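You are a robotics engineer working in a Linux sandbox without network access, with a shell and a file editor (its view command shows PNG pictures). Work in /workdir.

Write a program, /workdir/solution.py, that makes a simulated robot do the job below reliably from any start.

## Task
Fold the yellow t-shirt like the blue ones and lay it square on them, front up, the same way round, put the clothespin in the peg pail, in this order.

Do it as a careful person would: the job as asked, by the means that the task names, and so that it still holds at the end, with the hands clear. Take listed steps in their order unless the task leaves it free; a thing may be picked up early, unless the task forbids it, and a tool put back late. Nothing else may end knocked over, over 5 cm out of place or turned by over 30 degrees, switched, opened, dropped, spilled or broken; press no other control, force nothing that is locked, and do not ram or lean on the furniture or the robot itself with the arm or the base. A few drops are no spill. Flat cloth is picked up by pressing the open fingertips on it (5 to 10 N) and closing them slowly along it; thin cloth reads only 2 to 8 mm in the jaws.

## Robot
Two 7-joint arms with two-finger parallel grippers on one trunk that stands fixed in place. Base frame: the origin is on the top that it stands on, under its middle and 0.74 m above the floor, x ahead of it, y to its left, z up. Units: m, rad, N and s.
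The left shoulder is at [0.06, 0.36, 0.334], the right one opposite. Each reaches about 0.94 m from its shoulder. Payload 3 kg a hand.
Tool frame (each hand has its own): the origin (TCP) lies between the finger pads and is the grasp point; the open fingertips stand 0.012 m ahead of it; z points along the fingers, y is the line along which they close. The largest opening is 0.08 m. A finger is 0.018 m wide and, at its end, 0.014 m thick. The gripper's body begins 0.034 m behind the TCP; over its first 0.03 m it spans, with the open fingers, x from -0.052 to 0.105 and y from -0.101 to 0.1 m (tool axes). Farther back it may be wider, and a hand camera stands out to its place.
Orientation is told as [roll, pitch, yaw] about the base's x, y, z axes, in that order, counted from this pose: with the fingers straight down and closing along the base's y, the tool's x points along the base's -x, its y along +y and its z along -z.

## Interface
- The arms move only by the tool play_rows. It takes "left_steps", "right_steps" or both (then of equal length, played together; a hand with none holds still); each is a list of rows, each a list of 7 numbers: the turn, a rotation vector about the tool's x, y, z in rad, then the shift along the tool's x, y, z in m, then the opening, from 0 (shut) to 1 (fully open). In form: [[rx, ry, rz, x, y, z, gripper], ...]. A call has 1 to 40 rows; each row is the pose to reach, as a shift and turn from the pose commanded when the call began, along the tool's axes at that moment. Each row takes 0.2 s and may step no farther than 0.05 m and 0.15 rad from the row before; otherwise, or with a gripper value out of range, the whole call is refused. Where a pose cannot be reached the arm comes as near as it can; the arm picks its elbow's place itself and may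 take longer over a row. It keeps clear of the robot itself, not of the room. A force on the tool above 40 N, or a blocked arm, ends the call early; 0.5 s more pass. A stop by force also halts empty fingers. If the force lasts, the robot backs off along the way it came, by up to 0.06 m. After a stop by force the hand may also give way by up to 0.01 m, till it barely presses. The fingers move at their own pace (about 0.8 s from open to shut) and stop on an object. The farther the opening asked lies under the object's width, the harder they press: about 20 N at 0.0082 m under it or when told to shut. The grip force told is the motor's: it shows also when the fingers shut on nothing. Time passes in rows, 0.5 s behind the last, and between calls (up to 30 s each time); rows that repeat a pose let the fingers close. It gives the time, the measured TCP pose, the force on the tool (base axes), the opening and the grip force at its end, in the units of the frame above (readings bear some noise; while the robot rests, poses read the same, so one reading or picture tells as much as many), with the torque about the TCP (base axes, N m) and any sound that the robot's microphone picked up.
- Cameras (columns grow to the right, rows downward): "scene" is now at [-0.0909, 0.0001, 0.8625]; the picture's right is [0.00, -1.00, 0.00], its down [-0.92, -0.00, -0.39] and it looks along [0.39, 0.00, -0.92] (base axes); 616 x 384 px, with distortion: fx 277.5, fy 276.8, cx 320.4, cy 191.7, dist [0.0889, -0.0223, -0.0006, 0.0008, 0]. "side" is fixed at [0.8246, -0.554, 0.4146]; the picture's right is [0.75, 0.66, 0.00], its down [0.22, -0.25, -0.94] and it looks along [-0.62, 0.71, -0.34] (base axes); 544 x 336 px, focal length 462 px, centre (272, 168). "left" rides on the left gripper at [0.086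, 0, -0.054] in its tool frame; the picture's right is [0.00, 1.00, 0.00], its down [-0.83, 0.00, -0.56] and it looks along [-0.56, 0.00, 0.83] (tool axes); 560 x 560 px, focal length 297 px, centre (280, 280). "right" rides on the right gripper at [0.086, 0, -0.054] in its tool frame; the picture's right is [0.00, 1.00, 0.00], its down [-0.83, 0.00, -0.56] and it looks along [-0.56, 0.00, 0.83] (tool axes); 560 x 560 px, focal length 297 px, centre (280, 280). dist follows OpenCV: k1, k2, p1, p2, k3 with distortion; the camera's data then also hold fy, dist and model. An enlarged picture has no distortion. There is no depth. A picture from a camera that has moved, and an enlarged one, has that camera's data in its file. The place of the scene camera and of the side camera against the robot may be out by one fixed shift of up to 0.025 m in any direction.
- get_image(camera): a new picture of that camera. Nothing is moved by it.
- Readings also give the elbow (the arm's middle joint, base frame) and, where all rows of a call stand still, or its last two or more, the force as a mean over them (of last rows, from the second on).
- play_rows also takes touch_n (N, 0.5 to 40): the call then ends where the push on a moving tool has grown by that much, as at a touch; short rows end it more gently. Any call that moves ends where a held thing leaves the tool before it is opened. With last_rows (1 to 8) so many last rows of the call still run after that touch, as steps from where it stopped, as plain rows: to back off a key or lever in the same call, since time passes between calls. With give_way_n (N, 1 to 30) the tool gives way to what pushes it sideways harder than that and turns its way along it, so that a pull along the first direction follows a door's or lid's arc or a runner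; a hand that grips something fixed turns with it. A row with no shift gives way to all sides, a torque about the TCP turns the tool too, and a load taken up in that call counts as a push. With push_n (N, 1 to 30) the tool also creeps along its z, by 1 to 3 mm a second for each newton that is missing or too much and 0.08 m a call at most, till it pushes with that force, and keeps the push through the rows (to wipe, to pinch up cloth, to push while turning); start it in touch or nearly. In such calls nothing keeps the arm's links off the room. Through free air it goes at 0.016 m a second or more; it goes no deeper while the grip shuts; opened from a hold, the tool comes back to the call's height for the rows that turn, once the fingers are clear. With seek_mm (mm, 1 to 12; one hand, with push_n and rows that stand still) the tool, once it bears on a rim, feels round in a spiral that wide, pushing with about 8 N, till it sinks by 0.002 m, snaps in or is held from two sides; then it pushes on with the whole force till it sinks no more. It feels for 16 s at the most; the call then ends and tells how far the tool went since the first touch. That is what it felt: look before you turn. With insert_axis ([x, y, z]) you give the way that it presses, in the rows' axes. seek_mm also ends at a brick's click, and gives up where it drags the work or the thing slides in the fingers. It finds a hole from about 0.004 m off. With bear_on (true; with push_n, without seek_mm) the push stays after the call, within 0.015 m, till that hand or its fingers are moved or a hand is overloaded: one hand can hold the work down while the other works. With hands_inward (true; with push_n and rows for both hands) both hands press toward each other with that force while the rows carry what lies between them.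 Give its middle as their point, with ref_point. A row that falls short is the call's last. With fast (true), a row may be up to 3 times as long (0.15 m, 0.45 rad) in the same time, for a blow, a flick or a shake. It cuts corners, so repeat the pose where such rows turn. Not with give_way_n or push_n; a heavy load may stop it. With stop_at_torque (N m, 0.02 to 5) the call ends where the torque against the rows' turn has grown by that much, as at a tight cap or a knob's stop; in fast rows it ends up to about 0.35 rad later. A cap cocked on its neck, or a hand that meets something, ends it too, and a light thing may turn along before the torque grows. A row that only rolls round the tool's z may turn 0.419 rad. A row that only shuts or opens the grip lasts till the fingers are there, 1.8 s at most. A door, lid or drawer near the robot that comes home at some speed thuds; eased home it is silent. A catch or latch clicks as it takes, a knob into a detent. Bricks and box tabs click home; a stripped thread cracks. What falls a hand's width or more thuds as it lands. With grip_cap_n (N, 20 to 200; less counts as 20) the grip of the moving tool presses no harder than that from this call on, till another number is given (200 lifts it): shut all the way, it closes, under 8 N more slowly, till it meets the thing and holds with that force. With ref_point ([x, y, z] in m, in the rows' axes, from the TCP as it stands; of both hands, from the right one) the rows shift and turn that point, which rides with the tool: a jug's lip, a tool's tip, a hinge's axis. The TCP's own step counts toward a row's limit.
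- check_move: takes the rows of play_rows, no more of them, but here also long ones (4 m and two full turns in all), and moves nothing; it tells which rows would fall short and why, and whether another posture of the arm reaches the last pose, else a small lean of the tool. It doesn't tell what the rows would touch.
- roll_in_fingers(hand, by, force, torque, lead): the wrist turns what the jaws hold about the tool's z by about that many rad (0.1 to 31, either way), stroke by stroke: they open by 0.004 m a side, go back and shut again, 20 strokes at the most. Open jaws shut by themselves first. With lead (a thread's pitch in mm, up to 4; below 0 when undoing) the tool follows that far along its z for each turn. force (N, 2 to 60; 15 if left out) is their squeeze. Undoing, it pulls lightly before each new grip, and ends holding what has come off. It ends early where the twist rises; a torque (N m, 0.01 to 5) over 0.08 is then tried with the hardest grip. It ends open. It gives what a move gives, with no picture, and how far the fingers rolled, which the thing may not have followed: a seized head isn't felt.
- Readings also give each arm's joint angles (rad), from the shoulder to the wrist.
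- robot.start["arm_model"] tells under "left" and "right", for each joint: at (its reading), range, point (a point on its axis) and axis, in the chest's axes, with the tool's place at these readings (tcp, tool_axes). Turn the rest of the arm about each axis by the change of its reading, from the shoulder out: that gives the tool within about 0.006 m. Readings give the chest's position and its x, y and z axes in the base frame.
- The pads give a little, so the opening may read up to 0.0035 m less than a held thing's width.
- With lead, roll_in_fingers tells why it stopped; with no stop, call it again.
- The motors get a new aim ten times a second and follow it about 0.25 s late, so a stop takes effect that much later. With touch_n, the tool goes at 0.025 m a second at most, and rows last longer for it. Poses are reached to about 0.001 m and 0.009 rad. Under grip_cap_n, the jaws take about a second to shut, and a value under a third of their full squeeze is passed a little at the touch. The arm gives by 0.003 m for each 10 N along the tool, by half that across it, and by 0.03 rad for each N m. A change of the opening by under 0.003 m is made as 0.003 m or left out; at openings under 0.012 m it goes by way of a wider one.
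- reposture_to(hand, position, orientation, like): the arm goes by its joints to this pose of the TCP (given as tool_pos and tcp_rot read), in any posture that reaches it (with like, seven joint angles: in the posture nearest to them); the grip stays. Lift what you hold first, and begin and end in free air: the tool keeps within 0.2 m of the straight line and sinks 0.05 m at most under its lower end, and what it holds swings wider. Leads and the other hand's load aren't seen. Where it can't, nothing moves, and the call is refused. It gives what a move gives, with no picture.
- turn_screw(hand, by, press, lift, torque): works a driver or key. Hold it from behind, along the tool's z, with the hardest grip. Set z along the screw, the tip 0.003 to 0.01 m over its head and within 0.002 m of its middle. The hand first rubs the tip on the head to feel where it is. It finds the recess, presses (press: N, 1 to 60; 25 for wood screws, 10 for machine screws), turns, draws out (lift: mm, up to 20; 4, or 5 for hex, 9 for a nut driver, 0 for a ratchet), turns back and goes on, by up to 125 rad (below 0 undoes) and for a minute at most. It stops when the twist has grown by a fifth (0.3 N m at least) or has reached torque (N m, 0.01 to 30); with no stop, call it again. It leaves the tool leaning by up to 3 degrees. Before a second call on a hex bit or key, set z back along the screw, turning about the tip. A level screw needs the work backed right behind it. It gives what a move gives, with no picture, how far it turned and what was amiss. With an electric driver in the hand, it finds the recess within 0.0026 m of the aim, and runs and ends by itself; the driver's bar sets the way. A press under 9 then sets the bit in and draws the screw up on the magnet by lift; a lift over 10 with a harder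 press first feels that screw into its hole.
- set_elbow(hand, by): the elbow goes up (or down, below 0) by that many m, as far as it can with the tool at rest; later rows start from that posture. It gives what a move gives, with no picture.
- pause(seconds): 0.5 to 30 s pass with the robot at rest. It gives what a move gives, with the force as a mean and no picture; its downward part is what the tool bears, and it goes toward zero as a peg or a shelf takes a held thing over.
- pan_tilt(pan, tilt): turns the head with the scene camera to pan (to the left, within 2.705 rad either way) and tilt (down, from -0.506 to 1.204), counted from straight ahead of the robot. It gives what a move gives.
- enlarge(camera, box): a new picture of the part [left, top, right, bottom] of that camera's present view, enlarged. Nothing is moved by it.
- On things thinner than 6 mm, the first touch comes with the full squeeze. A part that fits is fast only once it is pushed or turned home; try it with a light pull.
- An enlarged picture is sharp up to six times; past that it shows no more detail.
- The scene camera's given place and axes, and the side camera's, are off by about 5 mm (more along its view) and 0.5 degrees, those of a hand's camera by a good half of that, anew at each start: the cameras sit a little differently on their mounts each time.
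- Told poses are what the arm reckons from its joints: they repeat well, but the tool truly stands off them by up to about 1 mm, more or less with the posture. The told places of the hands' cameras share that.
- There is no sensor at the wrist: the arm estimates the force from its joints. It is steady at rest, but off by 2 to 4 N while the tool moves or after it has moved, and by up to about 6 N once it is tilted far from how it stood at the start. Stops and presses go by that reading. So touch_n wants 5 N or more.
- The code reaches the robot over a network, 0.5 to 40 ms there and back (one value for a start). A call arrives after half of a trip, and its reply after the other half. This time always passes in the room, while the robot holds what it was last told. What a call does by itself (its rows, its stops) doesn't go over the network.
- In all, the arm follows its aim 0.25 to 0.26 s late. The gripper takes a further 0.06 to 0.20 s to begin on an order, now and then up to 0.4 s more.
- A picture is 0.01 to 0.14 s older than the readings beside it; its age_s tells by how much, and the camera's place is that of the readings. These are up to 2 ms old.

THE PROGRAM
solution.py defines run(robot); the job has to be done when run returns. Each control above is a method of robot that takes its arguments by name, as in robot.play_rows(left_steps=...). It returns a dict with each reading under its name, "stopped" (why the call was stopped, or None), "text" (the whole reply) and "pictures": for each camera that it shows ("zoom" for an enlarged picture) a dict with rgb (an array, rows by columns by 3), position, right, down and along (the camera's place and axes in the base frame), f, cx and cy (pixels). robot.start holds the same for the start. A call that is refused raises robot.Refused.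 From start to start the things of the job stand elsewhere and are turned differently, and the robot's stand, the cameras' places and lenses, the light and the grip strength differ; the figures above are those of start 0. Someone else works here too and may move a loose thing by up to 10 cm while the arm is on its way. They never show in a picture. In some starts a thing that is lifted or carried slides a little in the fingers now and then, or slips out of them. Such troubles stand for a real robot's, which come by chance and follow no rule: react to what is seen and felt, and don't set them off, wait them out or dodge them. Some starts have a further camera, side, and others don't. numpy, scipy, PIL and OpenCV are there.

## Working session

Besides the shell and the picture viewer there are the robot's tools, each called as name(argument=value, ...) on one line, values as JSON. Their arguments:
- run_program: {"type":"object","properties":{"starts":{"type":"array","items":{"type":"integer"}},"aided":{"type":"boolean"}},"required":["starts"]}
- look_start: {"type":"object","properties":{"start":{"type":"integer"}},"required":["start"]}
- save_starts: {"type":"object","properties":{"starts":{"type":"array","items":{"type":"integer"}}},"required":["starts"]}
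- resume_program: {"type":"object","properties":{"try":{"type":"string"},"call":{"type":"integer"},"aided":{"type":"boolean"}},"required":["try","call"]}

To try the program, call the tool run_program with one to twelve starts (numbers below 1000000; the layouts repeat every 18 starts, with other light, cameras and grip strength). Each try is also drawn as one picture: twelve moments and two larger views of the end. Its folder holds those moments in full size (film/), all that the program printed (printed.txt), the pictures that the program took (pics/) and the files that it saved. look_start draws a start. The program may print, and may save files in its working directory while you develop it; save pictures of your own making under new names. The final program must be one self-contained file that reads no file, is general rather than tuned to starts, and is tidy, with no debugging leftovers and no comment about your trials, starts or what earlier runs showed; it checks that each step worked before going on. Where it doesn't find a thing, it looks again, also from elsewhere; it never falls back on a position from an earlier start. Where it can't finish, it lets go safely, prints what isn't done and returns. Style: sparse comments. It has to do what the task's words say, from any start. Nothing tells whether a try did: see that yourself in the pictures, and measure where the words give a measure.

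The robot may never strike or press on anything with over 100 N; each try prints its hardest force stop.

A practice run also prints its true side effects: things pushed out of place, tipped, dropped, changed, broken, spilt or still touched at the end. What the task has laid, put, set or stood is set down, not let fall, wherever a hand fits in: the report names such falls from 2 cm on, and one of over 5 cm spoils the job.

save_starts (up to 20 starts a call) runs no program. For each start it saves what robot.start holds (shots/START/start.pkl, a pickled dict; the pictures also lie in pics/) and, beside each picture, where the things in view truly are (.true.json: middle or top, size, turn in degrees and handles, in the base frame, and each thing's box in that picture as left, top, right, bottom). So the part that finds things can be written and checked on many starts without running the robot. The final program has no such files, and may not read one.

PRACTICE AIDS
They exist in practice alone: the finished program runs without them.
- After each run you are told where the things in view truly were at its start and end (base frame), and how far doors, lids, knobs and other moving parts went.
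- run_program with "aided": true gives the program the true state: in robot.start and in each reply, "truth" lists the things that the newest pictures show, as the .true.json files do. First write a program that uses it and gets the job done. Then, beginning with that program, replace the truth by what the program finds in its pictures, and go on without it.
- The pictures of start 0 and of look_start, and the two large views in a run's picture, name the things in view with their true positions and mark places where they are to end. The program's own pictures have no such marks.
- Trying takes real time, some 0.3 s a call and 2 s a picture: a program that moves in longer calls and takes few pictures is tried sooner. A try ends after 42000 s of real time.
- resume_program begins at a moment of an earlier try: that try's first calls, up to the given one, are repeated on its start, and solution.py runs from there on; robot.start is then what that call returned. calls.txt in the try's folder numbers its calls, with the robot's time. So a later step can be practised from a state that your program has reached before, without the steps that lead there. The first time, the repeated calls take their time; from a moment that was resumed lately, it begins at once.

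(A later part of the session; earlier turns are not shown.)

View /workdir/pics/sheet.png

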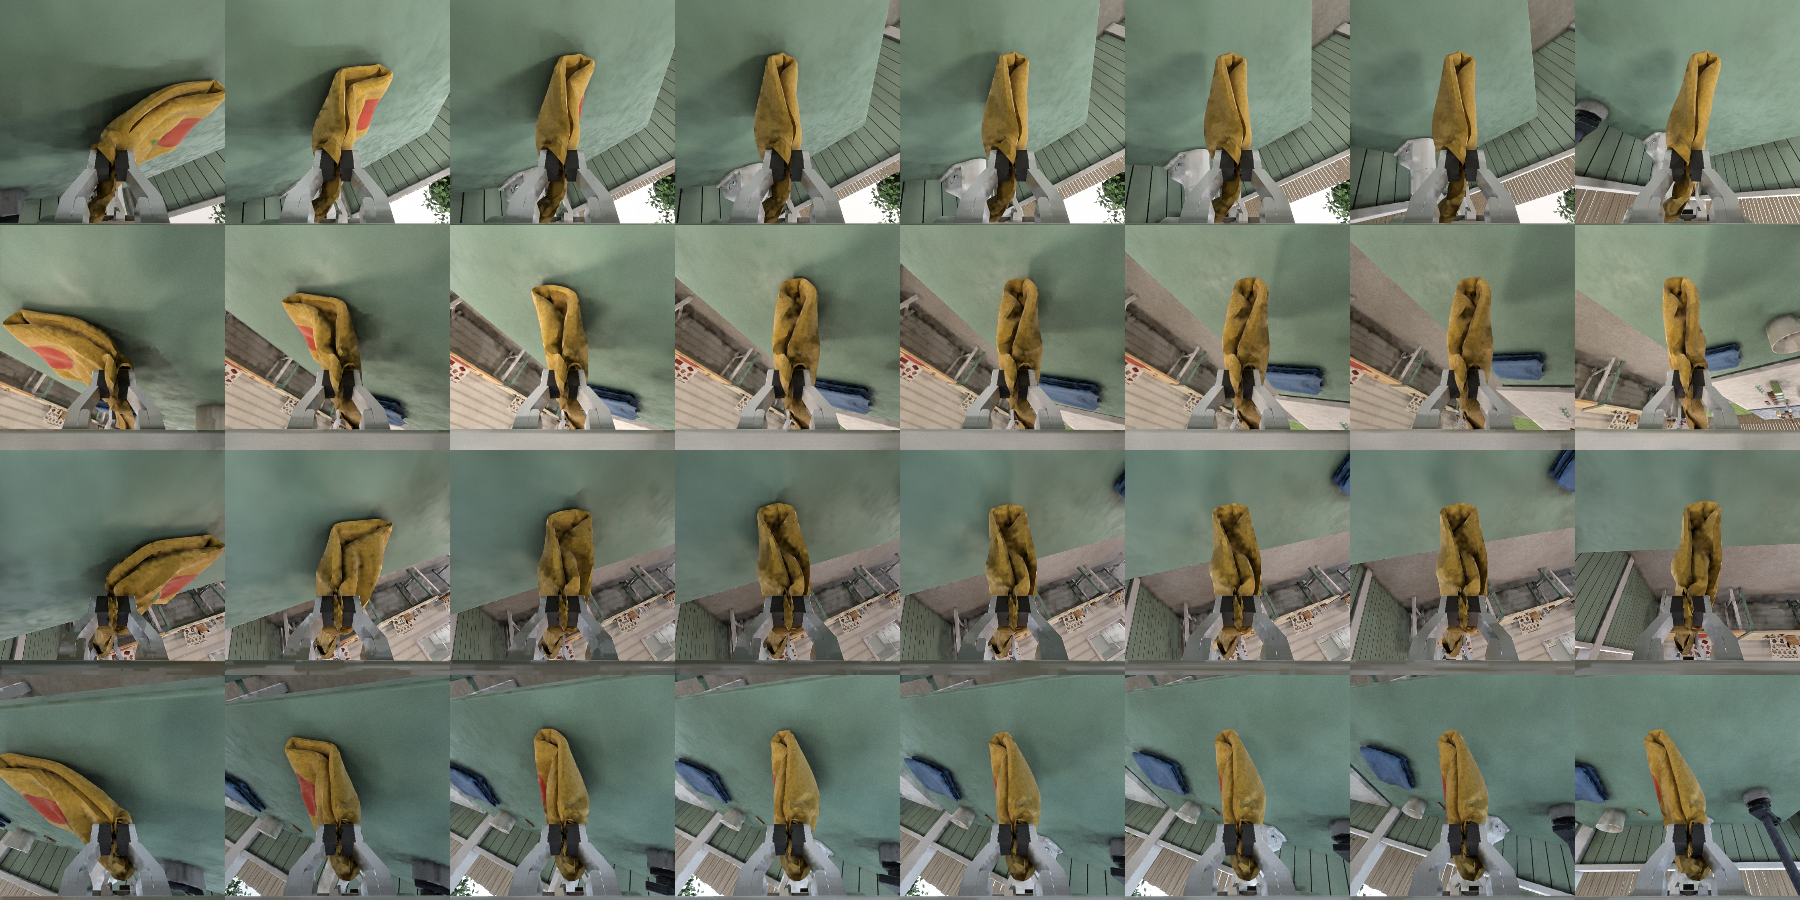

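```bash
cd /workdir; ls; ls dev dev/src; cmp solution.py dev/final_052.py && echo same; wc -l solution.py
```

```text
__pycache__
dev
pics
runs
shots
solution.py
start0
dev:
ba.py
bycall.py
cam.py
cand.py
colors.py
dry.py
e1.py
e2.py
e3.py
e4.py
e5.py
e6.py
final.py
final_046.py
final_047.py
final_048.py
final_052.py
grips.py
grips2.py
gripsheet.py
handclear.py
hang.pkl
hang.py
hang2.py
hang3.py
hemoff.pkl
hemoff.py
joints.py
layers.pkl
layers.py
layers2.py
layers3.py
layparams.py
layparams2.py
layparams3.py
laysheet.py
laysheet2.py
lg.sh
lib0.py
mk.sh
mock.py
moved.py
movedtest.py
old
paildbg.py
pailtest.py
pailtest2.py
peels.pkl
peels.py
pileclear.py
plantest.py
probe_cut.py
probe_hang.py
probe_layers.py
probe_letgo.py
probe_moved.py
probe_pail.py
probe_park.py
probe_pinch.py
probe_reach.py
probe_roll.py
probe_slide.py
rawsheet.py
remeasure.py
replaylay.py
replayplan.py
samecalls.py
sheet.py
src
src_021
src_022
src_023
src_024
src_027
src_034
src_040
src_046
src_047
src_048
src_052
t_chroma.py
t_pile.py
t_plan.py
t_see.py
t_table.py
tiles.py
truebox.py
truebox2.py
variants.py
verify.py
zoomend.py

dev/src:
a_base.py
b_see.py
c_plan.py
d_arms.py
d_room.py
e_fold.py
f_pin.py
y_debug.py
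z_run.py
same
1297 solution.py
```

```bash
cd /workdir; sed -n 1,420p solution.py
```

```text
"""Folds the yellow t-shirt, lays it on the blue pile, then puts the clothespin in the peg pail."""
import itertools
from contextlib import suppress

import cv2
import numpy as np
from scipy import ndimage
from scipy.spatial.transform import Rotation

HANDS = ("left", "right")
SHOULDER = {"left": np.array([0.06, 0.36, 0.334]), "right": np.array([0.06, -0.36, 0.334])}
UP = np.array([0.0, 0.0, 1.0])
JAWS = 0.08
TABLE_DEPTH = 0.755
PILE_TOP = 0.042
PAIL_TOP, PAIL_RADIUS = 0.085, 0.06
PIN_LENGTH = 0.072
ONE_LAYER, TWO_LAYERS, PIN_WIDTH = 0.0012, 0.0029, 0.005  # the least that the jaws read on them
HALF = 0.091  # from the shirt's middle to each side fold

CELL = 0.002
GRID = np.stack(np.meshgrid(np.arange(-0.2, 1.0, CELL), np.arange(-0.8, 0.9, CELL), indexing="ij"), -1)
# Each cell's distance from the feet of the arms and of the camera mast.
FROM_ROBOT = np.min([np.linalg.norm(GRID - foot[:2], axis=-1) - radius
                     for foot, radius in ((SHOULDER["left"], 0.085), (SHOULDER["right"], 0.085), ((0, 0), 0.075))], 0)


class Failed(Exception):
    """A step that didn't work; another try may."""


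def unit(angle):
    return np.array([np.cos(angle), np.sin(angle)])


def heading(vector):
    return np.arctan2(vector[1], vector[0])


def wrap(angle, middle=0.0):
    return (angle - middle + np.pi) % (2 * np.pi) - np.pi + middle


class Frame:
    """A place on the table: u runs along the angle, w to the left of it."""

    def __init__(self, origin, angle):
        self.origin, self.angle = np.array(origin[:2], float), angle
        self.axes = np.array([unit(angle), unit(angle + np.pi / 2)])

    def at(self, u, w, z=0.0):
        return np.append(self.origin + np.array([u, w]) @ self.axes, z)

    def local(self, points):
        return (np.asarray(points)[..., :2] - self.origin) @ self.axes.T

    def moved(self, u, w, turn=0.0):
        return Frame(self.at(u, w), self.angle + turn)


# Seeing

def project(camera, points):
    offset = points - np.asarray(camera["position"])
    depth = offset @ camera["along"]
    x, y = (offset @ camera[axis] / np.maximum(depth, 1e-3) for axis in ("right", "down"))
    r2 = x * x + y * y
    valid = (depth > 0.02) & (r2 < 3)
    if camera.get("dist") is not None:
        k1, k2, p1, p2, k3 = camera["dist"]
        k = 1 + r2 * (k1 + r2 * (k2 + r2 * k3))
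        x, y = x * k + 2 * p1 * x * y + p2 * (r2 + 2 * x * x), y * k + p1 * (r2 + 2 * y * y) + 2 * p2 * x * y
    pixels = np.stack([camera["cx"] + camera["f"] * x, camera["cy"] + camera.get("fy", camera["f"]) * y], -1)
    return np.where(valid[..., None], pixels - 0.5, -9.0).astype(np.float32)


class View:
    """A picture laid out on the grid as if all of it lay at height z, sorted by colour."""

    def __init__(self, camera, z):
        self.camera = camera
        pixels = project(camera, np.dstack([GRID, np.full(GRID.shape[:2], z)]))
        picture = cv2.GaussianBlur(camera["rgb"].astype(np.float32), (0, 0), 0.9)
        rows, columns = picture.shape[:2]
        self.past_fingers = pixels[..., 1] < 0.61 * rows
        self.seen = (pixels.min(-1) > 1) & (pixels[..., 0] < columns - 2) & (pixels[..., 1] < rows - 2)
        red, self.light, blue = cv2.split(np.log(cv2.remap(picture, pixels, None, cv2.INTER_LINEAR) + 3))
        green, warm = self.light - (red + blue) / 2, red - blue
        # The table's own colour takes the colour cast out.
        plain = self.seen & (np.abs(green - 0.16) < 0.09) & (np.abs(warm) < 0.3)
        if plain.sum() > 500:
            green, warm = green - np.median(green[plain]) + 0.14, warm - np.median(warm[plain])
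        self.yellow = self.seen & (warm > 0.75) & (green > 0.18) & (red > self.light)
        self.red = self.seen & (warm > 0.6) & (green < -0.12)
        self.cloth = self.seen & (warm > 0.5)
        self.blue = self.seen & (warm < -0.25) & (green > -0.06)
        self.table = self.seen & (np.abs(warm) < 0.25) & (green > 0.06) & (green < 0.4)
        self.wood = self.seen & (warm > 0.27) & (green > -0.1) & (green < 0.16)
        self.pale = self.seen & (np.abs(warm - 0.1) < 0.35) & (green < 0.085)


def blob(mask, weight=None):
    """The connected part of the mask that holds the most weight, with its holes filled."""
    labels, count = ndimage.label(ndimage.binary_opening(mask))
    if not count:
        return np.zeros_like(mask)
    totals = np.bincount(labels.ravel(), (mask if weight is None else weight).ravel())
    return ndimage.binary_fill_holes(labels == 1 + np.argmax(totals[1:]))


def fuse(views, colour):
    """Where the views on average put a colour; cells that a view can't judge don't count."""
    votes, known = np.zeros((2, *GRID.shape[:2]), np.float32)
    for view in views:
        judged = getattr(view, colour) | view.blue | view.table
        votes += cv2.GaussianBlur(getattr(view, colour).astype(np.float32), (0, 0), 2.5)
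        known += cv2.GaussianBlur(judged.astype(np.float32), (0, 0), 2.5)
    anywhere = np.any([getattr(view, colour) for view in views], 0)
    return anywhere & (votes > 0.5 * known)


def cloth_in(views):
    return blob(fuse(views, "cloth"), np.any([view.yellow for view in views], 0))


def area(mask):
    return mask.sum() * CELL ** 2


def inset(mask, distance):
    return ndimage.distance_transform_edt(mask) * CELL > distance


def clearance(mask):
    return (ndimage.distance_transform_edt(~mask) - ndimage.distance_transform_edt(mask)) * CELL


def distance_from(point):
    return np.linalg.norm(GRID - point[:2], axis=-1)


def stray_area(mask, views, colour):
    """How much the views show of the colour well outside the mask, and of the table well inside it."""
    outside, stray = clearance(mask), 0.0
    for view in views:
        wrong = getattr(view, colour) & (outside > 0.014) & (outside < 0.1) | view.table & (outside < -0.014)
        close = view.past_fingers & (distance_from(view.camera["position"]) < 0.25)
        stray += area(ndimage.binary_opening(wrong & close))
    return stray


def border(points, axis, sign, low, high):
    """The outermost points to one side, one for each slice from low to high along the other axis."""
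    found = []
    for start in np.arange(low, high, 2 * CELL):
        part = points[np.abs(points[:, 1 - axis] - start - CELL) < CELL]
        if len(part):
            found.append(part[np.argmax(sign * part[:, axis])])
    if len(found) < 2:
        raise Failed("the cloth's edge is not where it should be")
    return np.array(found)


def edge(points, axis, sign, low, high):
    return np.median(border(points, axis, sign, low, high)[:, axis])


def slope(line, axis):
    """A robust slope of a border along the given axis against the other one."""
    half = len(line) // 2
    step = line[half:2 * half] - line[:half]
    return np.median(step[:, axis] / step[:, 1 - axis])


class Shirt:
    """The flat shirt. Its frame lies at the back of the neck, with u toward the hem."""

    def __init__(self, mask):
        points = GRID[mask]
        if area(mask) < 0.08:
            raise Failed("the yellow shirt is not in view")
        middle, sample = points.mean(0), points[::23]

        def symmetry(angle):
            frame = Frame(middle, angle)
            return lookup(mask, frame.origin + frame.local(sample) * [1, -1] @ frame.axes).mean()

        frame = Frame(middle, max(np.radians(np.arange(0, 180, 1.0)), key=symmetry))
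        local = frame.local(points)
        if local[np.abs(local[:, 1]) > 0.85 * np.abs(local[:, 1]).max(), 0].mean() > 0:
            frame = frame.moved(0, 0, np.pi)
        for _ in range(2):
            local = frame.local(points)
            hem = edge(local, 0, 1, -0.1, 0.1)
            sides = [border(local, 1, sign, hem - 0.22, hem - 0.02) for sign in (1, -1)]
            turn = (slope(sides[0], 1) + slope(sides[1], 1) - 2 * slope(border(local, 0, 1, -0.13, 0.13), 0)) / 4
            left, right = (np.median(side[:, 1]) for side in sides)
            frame = frame.moved(edge(local, 0, -1, -0.02, 0.02), (left + right) / 2, turn)
        self.frame, self.points = frame, frame.local(points)
        self.length = edge(self.points, 0, 1, -0.1, 0.1)
        self.half = (left - right) / 2
        self.span = np.abs(self.points[:, 1]).max()


def lookup(image, points):
    index = np.round((points[..., :2] - GRID[0, 0]) / CELL).astype(int)
    return image[np.clip(index[..., 0], 0, image.shape[0] - 1), np.clip(index[..., 1], 0, image.shape[1] - 1)]


class Box:
    """A folded garment: the frame lies in its middle, with u from the collar toward the fold."""

    def __init__(self, mask, angle):
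        points = GRID[mask]
        frame = Frame(points.mean(0), angle)
        for _ in range(3):
            local = frame.local(points)
            sides = [border(local, 1, sign, -0.08, 0.08) for sign in (1, -1)]
            far = border(local, 0, 1, -0.065, 0.065)
            left, right = (np.median(side[:, 1]) for side in sides)
            near = np.percentile(border(local, 0, -1, -0.08, 0.08)[:, 0], 25)
            turn = (slope(sides[0], 1) + slope(sides[1], 1) - slope(far, 0)) / 3
            self.length, self.width = np.median(far[:, 0]) - near, left - right
            frame = frame.moved(near + self.length / 2, (left + right) / 2, turn)
        self.frame, self.mask, self.points = frame, mask, frame.local(points)
        self.corners = np.array([frame.at(u * self.length, w * self.width)[:2]
                                 for u in (-0.5, 0.5) for w in (-0.5, 0.5)])


def find_pile(views):
    mask = fuse(views, "blue")
    mask = blob(mask, inset(mask, 0.04))
    if not 0.025 < area(mask) < 0.08:
        raise Failed("the blue pile is not in view")
    _, (a, b), degrees = cv2.minAreaRect(GRID[mask].astype(np.float32))
    box = Box(mask, np.radians(degrees if a > b else degrees + 90))
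    # The collar's seams make its end the less even one.
    local, lines = box.frame.local(GRID), np.zeros(2)
    for view in views:
        relief = np.abs(ndimage.gaussian_laplace(view.light, 2.0))
        zones = [inset(view.blue, 0.014) & (np.abs(local[..., 1]) < 0.06) & (np.abs(local[..., 0] - end * 0.07) < 0.03)
                 for end in (-1, 1)]
        if min(zone.sum() for zone in zones) > 300:
            lines += [relief[zone].mean() for zone in zones]
    return Box(mask, box.frame.angle + (np.pi if lines[1] > lines[0] else 0))


def find_table(mask, about):
    """A frame on the table's front edge, which is the longest straight border ahead; u points away from the wall."""
    rim, bins = GRID[mask & ~inset(mask, 1.5 * CELL)], np.arange(0.25, 1.0, 0.006)
    angles = about + np.radians(np.arange(-45, 45, 0.5))
    counts = np.array([np.histogram(rim @ unit(angle), bins)[0] for angle in angles])
    turn, index = np.unravel_index(np.argmax(counts), counts.shape)
    return Frame((bins[index] + 0.003) * unit(angles[turn]), angles[turn])


def disc_mean(mask, inner, outer):
    span = np.arange(-int(outer / CELL), int(outer / CELL) + 1) * CELL
    radius = np.hypot(*np.meshgrid(span, span))
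    kernel = ((radius >= inner) & (radius <= outer)).astype(np.float32)
    return cv2.filter2D(mask.astype(np.float32), -1, kernel / kernel.sum())


def find_pail(cameras, allowed):
    """A pale ring of the rim's size with table around it, where no picture shows anything else."""
    score, elsewise = np.zeros((2, *GRID.shape[:2]), np.float32)
    for view in (View(camera, PAIL_TOP) for camera in cameras):
        known = (view.table | view.yellow | view.blue) & ~view.pale
        inside = disc_mean(view.pale, PAIL_RADIUS - 0.012, PAIL_RADIUS - 0.002)
        inside -= 2 * disc_mean(known & view.table, 0, PAIL_RADIUS - 0.002)
        around = disc_mean(known, PAIL_RADIUS + 0.002, PAIL_RADIUS + 0.012)
        score += (inside > 0.4) * (around > 0.35) * np.maximum(inside + around - 1, 0) ** 2 / view.camera["position"][2]
        elsewise = np.maximum(elsewise, disc_mean(known, 0, 0.025))
    score *= allowed & (elsewise < 0.6) & (FROM_ROBOT > 0.04)
    best = np.unravel_index(np.argmax(score), score.shape)
    return GRID[best] if score[best] > 0.15 else None


def pin_in_pail(camera, pail):
    return area(View(camera, 0.01).cloth & (distance_from(pail) < 0.045)) > 0.00015


def find_pins(camera, allowed):
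    """Wooden things of the clothespin's size with table around them: how ill each fits, and a frame along it."""
    view = View(camera, 0.007)
    labels, count = ndimage.label(ndimage.binary_closing(view.wood | view.cloth, iterations=2))
    sizes, found = np.bincount(labels.ravel(), minlength=count + 1) * CELL ** 2, []
    for label in np.flatnonzero((sizes > 0.0004) & (sizes < 0.002)):
        mask = labels == label
        middle, sides, degrees = cv2.minAreaRect(GRID[mask].astype(np.float32))
        ring = ndimage.binary_dilation(mask, iterations=7) & ~ndimage.binary_dilation(mask, iterations=3)
        misfit = abs(max(sides) - PIN_LENGTH) / 0.016 + max(0.0, min(sides) - 0.016) / 0.014
        hemmed = 1 - view.table[ring].mean()
        if misfit < 1.2 and hemmed < 0.45 and allowed[mask].all():
            angle = np.radians(degrees if sides[0] > sides[1] else degrees + 90)
            found.append((misfit + 3 * hemmed, Frame(middle, angle)))
    return found


def best_of(rated):
    return min(rated, key=lambda one: one[0], default=(np.inf, None))

# Choosing where to fold

def arm_gap(hand, own, other):
    """How far, seen from above, the other hand stays from this arm."""
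    foot = SHOULDER[hand][:2]
    along = own - foot
    share = np.clip(np.sum((other - foot) * along, -1) / np.sum(along * along, -1), 0, 1)
    return np.linalg.norm(foot + share[..., None] * along - other, axis=-1)


def pair_margins(left, right, tall=None, nearest=0.28, farthest=0.8):
    """The room left, in metres, with the hands at these places; tall is given where they are down at the table."""
    apart = np.linalg.norm(left - right, axis=-1, keepdims=True)
    axis = (left - right) / apart
    across = axis[..., ::-1] * [-1, 1]
    lean = 0.055 * (apart < 0.2) * axis
    margins = []
    for hand, own, other, out in (("left", left, right, 1), ("right", right, left, -1)):
        radius = np.linalg.norm(own + out * lean - SHOULDER[hand][:2], axis=-1)
        margins += [radius - nearest, farthest - radius, arm_gap(hand, own + out * lean, other - out * lean) - 0.19]
        if tall is not None:
            parts = 0.075 * across, -0.075 * across, 0.08 * out * axis
            margins += [lookup(tall, own + part) - 0.03 for part in parts]
    return margins


def choose_place(shirt, free, tall, low):
    """Where the turned-over shirt is to lie so that both hands can make every fold.

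    Gives its frame, the side that is lifted, and the order in which shoulder and hem go to the left and right hand.
    """
    room, spots = clearance(~free), GRID[::5, ::5][free[::5, ::5]]
    end, best = shirt.length, (np.inf,)
    outline = [(u, w) for u in np.linspace(0, end, 5) for w in (-HALF, shirt.half)]
    outline += [(0, 0), (end / 2, 0), (end, 0)]
    outline += [(0.09, shirt.span), (0.18, shirt.span - 0.05), (0.04, shirt.span - 0.06)]
    for order in (1, -1):
        for side in (1, -1):
            first = [shirt.frame.at(u, side * HALF)[:2] for u in (0.025, end - 0.02)][::order]
            opening = min(pair_margins(*first, tall, nearest=0.2))
            for angle in -order * np.radians(np.arange(60, 171, 5)):
                axes = Frame((0, 0), angle).axes * [[1], [side]]

                def at(u, w):
                    return spots + np.array([u, w]) @ axes

                def ends(near, far):
                    return [at(*near), at(*far)][::order]

                def across(u):
                    return at(u, -side * (HALF - 0.02)), at(u, side * (HALF - 0.02))

                margins = [np.full(len(spots), opening)] + [lookup(room, at(u, w)) for u, w in outline]
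                margins += pair_margins(*ends((0.025, shirt.span + 0.01), (end - 0.02, shirt.half + 0.035)), None, 0.25)
                margins += pair_margins(*ends((0.025, -HALF - 0.01), (end - 0.02, -HALF - 0.01)), tall)
                margins += pair_margins(*ends((0.1, shirt.span - 0.03), (end - 0.02, shirt.half - 0.02)), tall)
                margins += pair_margins(*across(0.85 * end), nearest=0.3)
                for u in (0.02, end):
                    margins += pair_margins(*across(u), tall, farthest=0.765)
                    margins += [lookup(low, at(u, w * (HALF + 0.065))) - 0.02 for w in (1, -1)]
                margins += [lookup(low, at(end - 0.08, w * 0.18)) for w in (1, -1)]
                risk = np.exp(-np.clip(margins, -0.2, 0.2) / 0.012).sum(0)
                index = np.argmin(risk)
                if risk[index] < best[0]:
                    best = (risk[index], Frame(spots[index], angle), side, order)
    return best[1:]



# Moving. A pose is [x, y, z, roll, pitch, yaw, opening]; a pitch above 0 leans the wrist away from the hand's camera.

def axes_of(pose):
    return Rotation.from_euler("xyz", pose[..., 3:6]).as_matrix() * [-1.0, 1.0, -1.0]


def from_foot(hand, point):
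    return point[:2] - SHOULDER[hand][:2]


def pose_at(hand, point, yaw, pitch=0.0, opening=0.0, roll=0.0):
    """The yaw is counted so that the way to it stays within the last joint's range."""
    middle = heading(from_foot(hand, point)) + (-0.8 if hand == "left" else 0.8)
    return np.array([*point, roll, pitch, wrap(yaw, middle), opening])


def overreach(hand, pose, least=0.236):
    """How far the wrist joint lies beyond the arm's reach, or (below 0) too close to the shoulder."""
    along = axes_of(pose)[..., 2]
    offset = pose[..., :3] - 0.207 * along - SHOULDER[hand]
    length = np.hypot(np.sum(offset * along, -1), np.linalg.norm(np.cross(offset, along), axis=-1) - 0.088)
    return length - np.clip(length, least, 0.705)


def leaned(hand, pose, pitches=(-0.3, 0.6), rolls=(0.0, 0.0)):
    """The pose, leaned as little as the arm's reach demands."""
    tries = np.tile(pose, (1 + 11 * 31, 1))
    tries[1:, 3:5] = list(itertools.product(np.linspace(*rolls, 11), np.linspace(*pitches, 31)))
    return tries[np.argmin(50 * np.abs(overreach(hand, tries)) + np.sum((tries - pose) ** 2, 1))]


def pair(left, right, axis=None, pitch=(0.0, 0.0), opening=0.0):
    """Poses for both hands that close across the axis from the right to the left one, cameras outward."""
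    axis = heading(left - right) if axis is None else axis
    return np.array([pose_at("left", left, axis + np.pi, pitch[0], opening),
                     pose_at("right", right, axis, pitch[1], opening)])


def shifted(poses, by, opening=None):
    poses = np.array(poses)
    poses[..., :3] += by
    if opening is not None:
        poses[..., 6] = opening
    return poses


def within_reach(poses, near=0.31, hands=HANDS, least=0.236):
    """The poses shifted alike until none is close to its arm's foot, folded up or at full stretch."""
    for _ in range(8):
```

```bash
cd /workdir; sed -n 420,860p solution.py
```

```text
    for _ in range(8):
        for index, hand in enumerate(hands):
            offset, beyond = from_foot(hand, poses[index]), overreach(hand, poses[index], least)
            push = -beyond if beyond > 0 else max(near - np.linalg.norm(offset), -beyond)
            poses = shifted(poses, np.append(push * unit(heading(offset)), 0))
    return poses


def swing(start, goal):
    """The way between two pairs of poses on which the hands circle each other and keep off the arms' feet."""
    lines = [poses[0, :2] - poses[1, :2] for poses in (start, goal)]
    angles, lengths = [wrap(heading(line), np.pi / 2) for line in lines], np.linalg.norm(lines, axis=1)
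    radii = [[np.linalg.norm(from_foot(hand, pose)) for hand, pose in zip(HANDS, poses)] for poses in (start, goal)]
    count, way = 2 + int(max(abs(angles[1] - angles[0]) / 0.25, np.abs(goal - start)[:, :2].max() / 0.08)), []
    for share in np.linspace(0, 1, count + 1)[1:-1]:
        poses = start + share * (goal - start)
        arm = np.interp(share, (0, 1), lengths) / 2 * unit(np.interp(share, (0, 1), angles))
        poses[:, :2] = poses[:, :2].mean(0) + [arm, -arm]
        near = np.interp(share, (0, 0.3, 0.7, 1), (min(*radii[0], 0.33), 0.33, 0.33, min(*radii[1], 0.33)))
        way.append(within_reach(poses, near))
    return way + [goal]


class Arms:
    """A way is a list of points to go through, each of them a pose for every hand named."""

    def __init__(self, robot):
        self.robot, self.state, self.errors = robot, robot.start, (Failed, robot.Refused)
        self.opening = {hand: min(JAWS, self.state[hand + "_opening"]) for hand in HANDS}

    def pose(self, hand):
        roll, pitch, yaw = self.state[hand + "_tcp_rot"]
        return pose_at(hand, np.array(self.state[hand + "_tool_pos"]), yaw, pitch, self.opening[hand], roll)

    def poses(self, hands=HANDS):
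        return np.array([self.pose(hand) for hand in hands])

    def holds(self, hand, thickness):
        return self.opening[hand] == 0 and self.state[hand + "_opening"] > thickness

    def holds_cloth(self):
        return all(self.holds(hand, ONE_LAYER) and np.linalg.norm(self.state[hand + "_contact_force"]) < 15
                   for hand in HANDS)

    def picture(self, camera):
        return self.robot.get_image(camera=camera)["pictures"][camera]

    def views(self, z):
        return [View(self.picture(hand), z) for hand in HANDS]

    def filled(self, way, hands, step=0.045, turn=0.12):
        dense = [self.poses(hands)]
        for goal in np.reshape(way, (len(way), len(hands), 7)):
            start = dense[-1]
            change = goal - start
            count = max(np.linalg.norm(change[:, :3], axis=1).max() / step, np.abs(change[:, 3:6]).sum(1).max() / turn)
            for share in np.linspace(0, 1, int(np.ceil(max(count - 0.05, 1))) + 1)[1:]:
                dense.append(np.column_stack([(start + share * change)[:, :6], goal[:, 6]]))
        return np.array(dense[1:])

    def rows(self, dense, hands):
        steps = {}
        for hand, poses in zip(hands, dense.swapaxes(0, 1)):
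            start = self.pose(hand)
            axes = axes_of(start)
            turns = Rotation.from_matrix(axes.T @ axes_of(poses)).as_rotvec()
            grips = np.clip(poses[:, 6] / JAWS, 0, 1)
            steps[hand + "_steps"] = np.column_stack([turns, (poses[:, :3] - start[:3]) @ axes, grips]).tolist()
        return steps

    def reaches(self, way, hands=HANDS):
        dense = self.filled(way, hands)
        dense = dense[np.linspace(0, len(dense) - 1, min(len(dense), 40)).round().astype(int)]
        try:
            text = self.robot.check_move(**self.rows(dense, hands))["text"]
        except self.robot.Refused:
            return False
        return "fall short" not in text

    def go(self, way, hands=HANDS, step=0.045, slack=0.05, **options):
        dense, snags = self.filled(way, hands, step), 0
        while len(dense):
            self.state = self.robot.play_rows(**self.rows(dense[:40], hands), **options)
            self.opening.update(zip(hands, dense[:40][-1, :, 6]))
            gaps = np.linalg.norm(dense[:40, :, :3] - self.poses(hands)[:, :3], axis=-1).max(1)
            if self.state["stopped"]:
                # Cloth under the fingertips can snag for an instant.
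                snags += 1
                if snags > 2 or not self.holds_cloth():
                    raise Failed(f"a move was stopped: {self.state['stopped']}")
                dense = dense[np.argmin(gaps):]
            elif gaps[-1] > slack:
                raise Failed("a hand didn't get where it should")
            else:
                dense = dense[40:]
            if len(dense):
                dense = self.filled(dense, hands, step)

    def park(self, hand, bearing):
        """Takes the raised arm by its joints to a plain posture; tells whether it could."""
        try:
            self.state = self.robot.reposture_to(
                hand=hand, position=[*(SHOULDER[hand][:2] + 0.5 * unit(bearing)), 0.33], orientation=[0, 0, bearing],
                like=[-bearing if hand == "left" else bearing, -0.2, 0, 2.3, 0, 1.05, 0])
        except self.robot.Refused:
            return False
        return True

    def home(self):
        for hand in HANDS:
            pose = self.pose(hand)
            if pose[2] < 0.2:
                with suppress(*self.errors):
                    self.go([within_reach([shifted(pose, (0.2 - pose[2]) * UP)], 0, [hand])], [hand])
        first = self.park("left", 0.0)
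        second = self.park("right", 0.3)
        if second and not first:
            self.park("left", 0.0)

    def wound_up(self):
        return np.abs([self.state[hand + "_joint angles"] for hand in HANDS])[:, [0, 2, 4]].max() > 1.5

    def visit(self, goal):
        """Takes the empty hands to the poses, by way of home if an arm is wound up or wouldn't get there."""
        if self.wound_up() or not self.reaches(swing(self.poses(), goal)):
            self.home()
        self.go(swing(self.poses(), goal), slack=0.1)

    def sweep(self, bearings, turn=0.0):
        """Raises the open hands and brings them round their arms' feet; with a turn of pi their cameras look back."""
        start = shifted(self.poses(), 0, 0.036)
        start[:, 2] = np.maximum(start[:, 2], 0.38)
        way = [within_reach(start, 0)]
        for share in np.linspace(0.2, 1, 5):
            way.append([])
            for hand, pose, bearing in zip(HANDS, way[0], bearings):
                foot, offset = SHOULDER[hand][:2], from_foot(hand, pose)
                goal = pose_at(hand, np.append(foot + 0.48 * unit(bearing), 0.38), bearing + turn, opening=0.036)
                radius = np.interp(share, (0, 1), (np.linalg.norm(offset), 0.48))
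                between = pose + share * (goal - pose)
                between[:2] = foot + radius * unit(np.interp(share, (0, 1), (heading(offset), bearing)))
                way[-1].append(between)
        self.go(way, slack=0.1)

    def look(self, place, axis, z):
        """Both hands' views of a place, from either side of it."""
        frame = Frame(place, wrap(axis, np.pi / 2))
        self.visit(within_reach(pair(frame.at(0.16, 0, 0.35), frame.at(-0.16, 0, 0.35), opening=0.036)))
        return self.views(z)

    def pinch(self, force, drift):
        """Presses the open fingertips on the cloth and closes them, going on after a snag.

        A tilted hand sinks to keep its lower finger down. With a unit drift, the finger on that side stands still.
        """
        for options in ({"push_n": force}, {"push_n": force}, {}):
            steps = {}
            for hand, pose in zip(HANDS, self.poses()):
                shift = pose[6] * (drift @ axes_of(pose) / 2 + abs(pose[3]) / 4 * UP)
                steps[hand + "_steps"] = [np.r_[0, 0, 0, shift * (1 - share), pose[6] / JAWS * share].tolist()
                                          for share in (1, 1, 1, 1, 0.7, 0.4, 0.1, 0)]
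            self.state = self.robot.play_rows(**steps, **options)
            if not self.state["stopped"]:
                break
            for hand in HANDS:
                self.opening[hand] = self.state[hand + "_opening"] if self.state[hand + "_opening"] > 0.012 else 0.0
        self.opening = dict.fromkeys(HANDS, 0.0)

    def let_go(self, outward, stages):
        """Opens while drawing the fingers off over the cloth's edge; a stage is (outward, up, opening)."""
        def plan(upright):
            way = [[leaned(hand, shifted(pose, np.append(ahead * outward, up), opening),
                           pose[4] + [-0.1, upright], pose[3] + [-0.3, 0.3])
                    for hand, pose in zip(HANDS, self.poses())] for ahead, up, opening in stages]
            return way + [within_reach(shifted(way[-1], up * UP), 0, least=least)
                          for up, least in ((0.02, 0.25), (0.07, 0.29))]

        # A hand that stands more upright may bring its arm against the other one.
        self.go(plan(0.1) if self.reaches(plan(0.1)) else plan(0.0), step=0.03)


# What stands where

# Points on the nearly shut fingers, and on the gripper's body, camera and wrist, in tool axes.
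FINGERS = np.array([(x, side * y, z) for x in (-0.009, 0.009) for side in (1, -1)
                    for y, z in ((0.028, 0.012), (0.029, 0), (0.03, -0.012), (0.036, -0.023), (0.042, -0.034))])
BODY = np.array([(x, y, z) for x in (-0.032, 0.032) for y in np.linspace(-0.1, 0.1, 11) for z in (-0.034, -0.1)]
                + [(x, y, -0.034) for x in (-0.052, 0.05, 0.07, 0.09, 0.105) for y in (-0.03, 0, 0.03)]
                + [(*0.06 * unit(angle), z) for angle in np.arange(8) * np.pi / 4 for z in (-0.15, -0.25)])


def lowest(pose, heights, shape):
    """The least height of the TCP at which the shape clears the map of heights."""
    offsets = shape @ axes_of(pose).T
    return np.max(lookup(heights, pose[:3] + offsets) - offsets[:, 2])


def lowest_hand(pose, heights):
    tips = [(x, side * (pose[6] / 2 + 0.018), 0.012) for x in (-0.009, 0.009) for side in (-1, 0, 1)]
    return lowest(pose, heights, np.vstack([tips, BODY]))


class Room:
    def __init__(self, arms):
        self.arms, self.scene_error = arms, np.zeros(3)
        self.table = self.pile = self.pail = self.open_spot = None

    def scene(self):
        camera = dict(self.arms.picture("scene"))
        camera["position"] = camera["position"] - self.scene_error
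        return camera

    def stations(self):
        """Moves the hands from one place to look from to the next."""
        for turn in (np.pi, 0):
            for bearings in ((0.0, 0.3), (0.7, 0.7), (-0.5, -0.4)):
                self.arms.sweep(bearings, turn)
                yield [self.scene()] + [self.arms.picture(hand) for hand in HANDS]

    def seek(self, find, z, cameras):
        """What find makes of these pictures, or else of those from one station after another."""
        for cameras in itertools.chain([cameras], self.stations()):
            try:
                return find([View(camera, z) for camera in cameras])
            except Failed as error:
                missing = error
        raise missing

    def survey(self):
        """Gives the flat shirt, its mask and the free part of the table."""
        arms = self.arms
        arms.sweep((0.0, 0.3) if self.table is None else (0.4, 0.0))
        scene = self.scene()
        rough = self.seek(lambda views: Shirt(cloth_in(views)), 0.003, [scene])
        views = arms.look(rough.frame.at(0.2, 0), np.pi / 2, 0.003)
        mask = cloth_in(views)
        shirt = Shirt(mask)
        self.open_spot = shirt.frame.at(shirt.length / 2, 0)
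        error = rough.frame.at(rough.length / 2, 0) - self.open_spot
        if np.linalg.norm(error) < 0.04:
            self.scene_error, scene["position"] = self.scene_error + error, scene["position"] - error
        plain = View(scene, 0)
        self.table = find_table(blob(ndimage.binary_closing(plain.table | mask, iterations=4), mask), shirt.frame.angle)
        self.pile = self.seek(find_pile, PILE_TOP - 0.006, [scene])
        self.pail = find_pail([scene] + [view.camera for view in views], self.on_table(0))
        free = ndimage.binary_closing(np.any([view.table for view in views + [plain]], 0) | mask, iterations=2)
        return shirt, mask, free & blob(free, mask) & self.on_table(0) & (self.obstacles() > 0)

    def on_table(self, margin):
        ahead = self.table.local(GRID)[..., 0]
        return (ahead < margin) & (ahead > -TABLE_DEPTH - margin)

    def obstacles(self):
        """Each cell's distance from the robot's feet and the pail."""
        if self.pail is None:
            return FROM_ROBOT
        return np.minimum(FROM_ROBOT, distance_from(self.pail) - PAIL_RADIUS - 0.01)

    def heights(self):
        """What a hand has to stay above: the wall behind the table, the pile with the shirt on it, and the pail."""
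        heights = np.zeros(GRID.shape[:2])
        if self.table is not None:
            heights[self.table.local(GRID)[..., 0] < -TABLE_DEPTH - 0.025] = 0.3
        if self.pile is not None:
            heights[clearance(self.pile.mask) < 0.025] = PILE_TOP + 0.03
        if self.pail is not None:
            heights[distance_from(self.pail) < PAIL_RADIUS + 0.012] = PAIL_TOP + 0.004
        return heights

    def withdraw(self):
        """Sets down whatever the hands hold, opens them and takes them back to where they began."""
        arms = self.arms
        poses, holding = arms.poses(), [arms.holds(hand, ONE_LAYER) for hand in HANDS]
        low = [lowest_hand(pose, self.heights()) + 0.006 for pose in poses]
        poses[holding, 2] = np.minimum(poses[:, 2], low)[holding]
        if any(holding):
            with suppress(*arms.errors):
                arms.go([poses], touch_n=10)
        with suppress(*arms.errors):
            arms.go([shifted(arms.poses(), 0, 0.034)] * 2)
        arms.home()


# The shirt

STANCES = (0.07, 0.28), (0.074, 0.31), (0.078, 0.34), (0.082, 0.37)  # half the hands' distance, and their lean apart
LIFT_TILTS = -0.4, -0.3, -0.55, 0.0
COLLAR_LANDS = 0.05  # this far inside the hem; the opening fingers draw it out flush
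PLEAT = 0.056  # of the folded shirt's end, gathered between the fingers
LAY_AHEAD = 0.004, 0.005, 0.03  # along, across and turn: what the shirt gives back as it settles
OPEN_SINGLE = (0, 0, 0.016), (0.012, 0.003, 0.032), (0.027, 0.02, 0.032)
OPEN_COLLAR = (0, 0, 0.02), (0.012, 0.003, 0.02), (0.035, 0.008, 0.02), (0.04, 0.03, 0.02)
OPEN_BUNDLE = (0, 0, 0.022), (0.016, 0.003, 0.045), (0.038, 0.02, 0.045)


def smoothing(inward):
    """Stages that go back over the edge and spread the fingers there, which flattens what the pinch has left."""
    stages = ((0.05, 0.05, 0.02), (0, 0.05, 0.012), (0, 0.0025, 0.012),
              (0.012, 0.0025, 0.04), (0.03, 0.0025, 0.078), (0.034, 0.03, 0.078))
    return tuple((ahead - inward, up, opening) for ahead, up, opening in stages)


def corner(points, direction):
    """Where the points reach farthest in the direction."""
    if not len(points):
        raise Failed("the cloth's corner is not where it should be")
    reach = points @ direction
    return points[reach > reach.max() - 0.003 * np.linalg.norm(direction)].mean(0)


def side_by_side(frame, u, w, z, lean, tilt=0.0, opening=0.0):
    """Both hands closing along u and leaning apart; a tilt above 0 lowers the finger that is ahead."""
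    left, right = (frame.at(*place) for place in np.broadcast(u, w, z))
    poses = pair(left, right, frame.angle + np.pi / 2, (-lean, -lean), opening)
    poses[:, 3] = np.multiply(tilt, (-1, 1))
    return poses


class Folding:
    def __init__(self, arms, room):
        self.arms, self.room, self.misses, self.square = arms, room, 0, False
        self.doubted = np.zeros(GRID.shape[:2], bool)

    def first_reached(self, plans):
        """The first plan whose way, its first item, both arms can follow; failing that, one that they can begin."""
        tried = []
        for plan in plans:
            if self.arms.reaches(plan[0]):
                return plan
            tried.append(plan)
        return next((plan for plan in tried if self.arms.reaches(plan[0][:1])), tried[0])

    def approach(self, poses):
        self.arms.visit(within_reach(shifted(poses, 0.16 * UP), 0.3, least=0.29))

    def take(self, poses, mask, z, thickness=(ONE_LAYER, ONE_LAYER), force=7, drift=(0, 0)):
        """Comes down on the cloth, if it still lies as the mask has it, and pinches it with both hands."""
        arms = self.arms
        arms.go([within_reach(shifted(poses, up * UP), 0, least=least) for up, least in ((0.09, 0.28), (0.05, 0.26))])
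        # Thick cloth strays more when seen at a slant; a second look that finds the same outline settles it.
        settled = area(mask ^ self.doubted) <= 0.1 * area(mask)
        if not settled and stray_area(mask, arms.views(z), "yellow") > 0.0002 + 0.06 * z:
            self.doubted = mask
            raise Failed("the shirt seems to have been moved")
        arms.go([shifted(poses, height * UP) for height in (0.025, 0.008, 0)], slack=0.01)
        arms.pinch(min(force + 2, 10) if self.misses else force, np.append(drift, 0))
        if not all(arms.holds(hand, least) for hand, least in zip(HANDS, thickness)):
            self.misses += 1
            raise Failed("a hand didn't get hold of the shirt")
        self.misses = 0

    def release(self, outward, stages):
        """Lets go of the laid cloth; if that is cut short, the next look judges how it lies."""
        try:
            self.arms.let_go(outward, stages)
        except self.arms.errors:
            self.room.withdraw()

    def ends(self, shoulder, hem, axis=None, pitch=(0.0, 0.0), opening=0.0):
        """Poses for the hand at the shoulder and the hand at the hem."""
        axis = None if axis is None else axis + (np.pi if self.order == 1 else 0)
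        poses = pair(*[shoulder, hem][::self.order], axis, pitch[::self.order], opening)
        return np.array([leaned(hand, pose) for hand, pose in zip(HANDS, poses)])

    def look_along(self, w, z):
        axis = self.strip.angle + (np.pi if self.order == 1 else 0)
        return self.arms.look(self.strip.at(self.length / 2, w), axis, z)

    def turn_over(self):
        """Lifts the shirt by one fold line, so that this side falls to its back, and lays it front down."""
        arms, room = self.arms, self.room
        shirt, mask, free = room.survey()
        strip, side, self.order = choose_place(shirt, free, room.obstacles(), clearance(room.pile.mask))
        self.strip, self.side, self.length = strip, side, shirt.length
        top = edge(shirt.points, 0, -1, side * HALF - 0.006, side * HALF + 0.006) + 0.02
        bottom = shirt.length - 0.02
        grasp = self.ends(shirt.frame.at(top, side * HALF, 0.019), shirt.frame.at(bottom, side * HALF, 0.019),
                          pitch=(0.15, 0.0), opening=0.036)
        grasp[:, 2] += 0.004 * np.abs(grasp[:, 4])
        self.approach(grasp)
        # Front and back aren't joined at the hem, so both have to be in the pinch.
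        self.take(grasp, mask, 0.003, (ONE_LAYER, TWO_LAYERS if self.misses < 2 else ONE_LAYER)[::self.order])

        def over(near, far, z):
            slack = bottom - top - np.sqrt((bottom - top) ** 2 - (near - far) ** 2)
            return self.ends(strip.at(top, side * near, z), strip.at(bottom - slack, side * far, z),
                             pitch=grasp[::self.order, 4])

        held, inward = arms.poses(), np.append(-side * 0.02 * shirt.frame.axes[1], 0)
        arms.go([within_reach(shifted(held, inward + up * UP), near)
                 for up, near in ((0.08, 0.25), (0.22, 0.3), (0.365, 0.31))], step=0.04)
        arms.go(swing(arms.poses(), over(shirt.span + 0.015, shirt.half + 0.04, 0.375)), step=0.04)
        arms.go([over(shirt.span - 0.03, shirt.half + 0.04, 0.325), over(shirt.half + 0.025, shirt.half + 0.025, 0.28),
                 over(shirt.half - 0.025, shirt.half - 0.025, 0.24)], step=0.025)
        arms.go([over(0.02 - HALF, 0.02 - HALF, 0.045), over(-HALF - 0.005, -HALF - 0.005, 0.023)], step=0.03)
        self.release(-side * strip.axes[1], OPEN_SINGLE)

    def fold_side(self):
        """Folds the other side and its sleeve over onto the back."""
        arms, side, length = self.arms, self.side, self.length
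        views = self.look_along(side * 0.04, 0.003)
        mask, strip = cloth_in(views), self.strip
        if not 0.095 < area(mask) < 0.14 or min(area(view.red & mask) for view in views) > 0.001:
            raise Failed("the shirt doesn't lie front down with one side folded in")
        for _ in range(2):
            line = border(strip.local(GRID[mask]), 1, -side, 0.05, length - 0.03)
            strip = strip.moved(length / 2, np.median(line[:, 1]) + side * HALF, slope(line, 1)).moved(-length / 2, 0)
        self.strip = strip
        inner = strip.local(GRID[inset(mask, 0.02)])
        sleeve = corner(inner[inner[:, 0] < 0.35 * length], np.array([0.15, side]))
        hem = corner(inner[inner[:, 0] > 0.85 * length], np.array([1, side]))
        grasp = self.ends(strip.at(*sleeve, 0.019), strip.at(*hem, 0.019), strip.angle, opening=0.034)
        self.approach(grasp)
        self.take(grasp, mask, 0.003)

        def at(point, turn):
            radius = side * point[1] - HALF
            reach = radius * np.cos(turn) + 0.012 * turn / np.pi
            return strip.at(point[0], side * (HALF + reach), 0.017 + 0.7 * radius * np.sin(turn) + 0.008 * turn / np.pi)

        arms.go([self.ends(at(sleeve, turn), at(hem, turn), strip.angle, grasp[::self.order, 4])
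                 for turn in np.linspace(0, np.pi, 9)[1:]], step=0.03)
        self.release(-side * strip.axes[1], OPEN_SINGLE)

    def fold_half(self):
        """Folds the collar's half onto the hem's."""
        arms = self.arms
        views = self.look_along(0, 0.005)
        mask, frame = cloth_in(views), self.strip.moved(self.length / 2, 0, np.pi)
        for _ in range(2):
            sides = [border(frame.local(GRID[mask]), 1, sign, -0.18, 0.18) for sign in (1, -1)]
            frame = frame.moved(0, *np.mean([(np.median(side[:, 1]), slope(side, 1)) for side in sides], 0))
        points = frame.local(GRID[mask])
        if not 0.75 < area(mask) / (2 * HALF * self.length) < 1.2:
            raise Failed("the shirt's sides aren't folded in")
        ends = points[:, 0].max(), points[:, 0].min()
        upper, lower = (np.mean([edge(points, 1, sign, low, low + 0.04) for sign in (1, -1)])
                        for low in (ends[0] - 0.07, ends[1] + 0.02))
        deeper = 0.005 * min(self.misses, 2)

        def plan(spread, lean):
```

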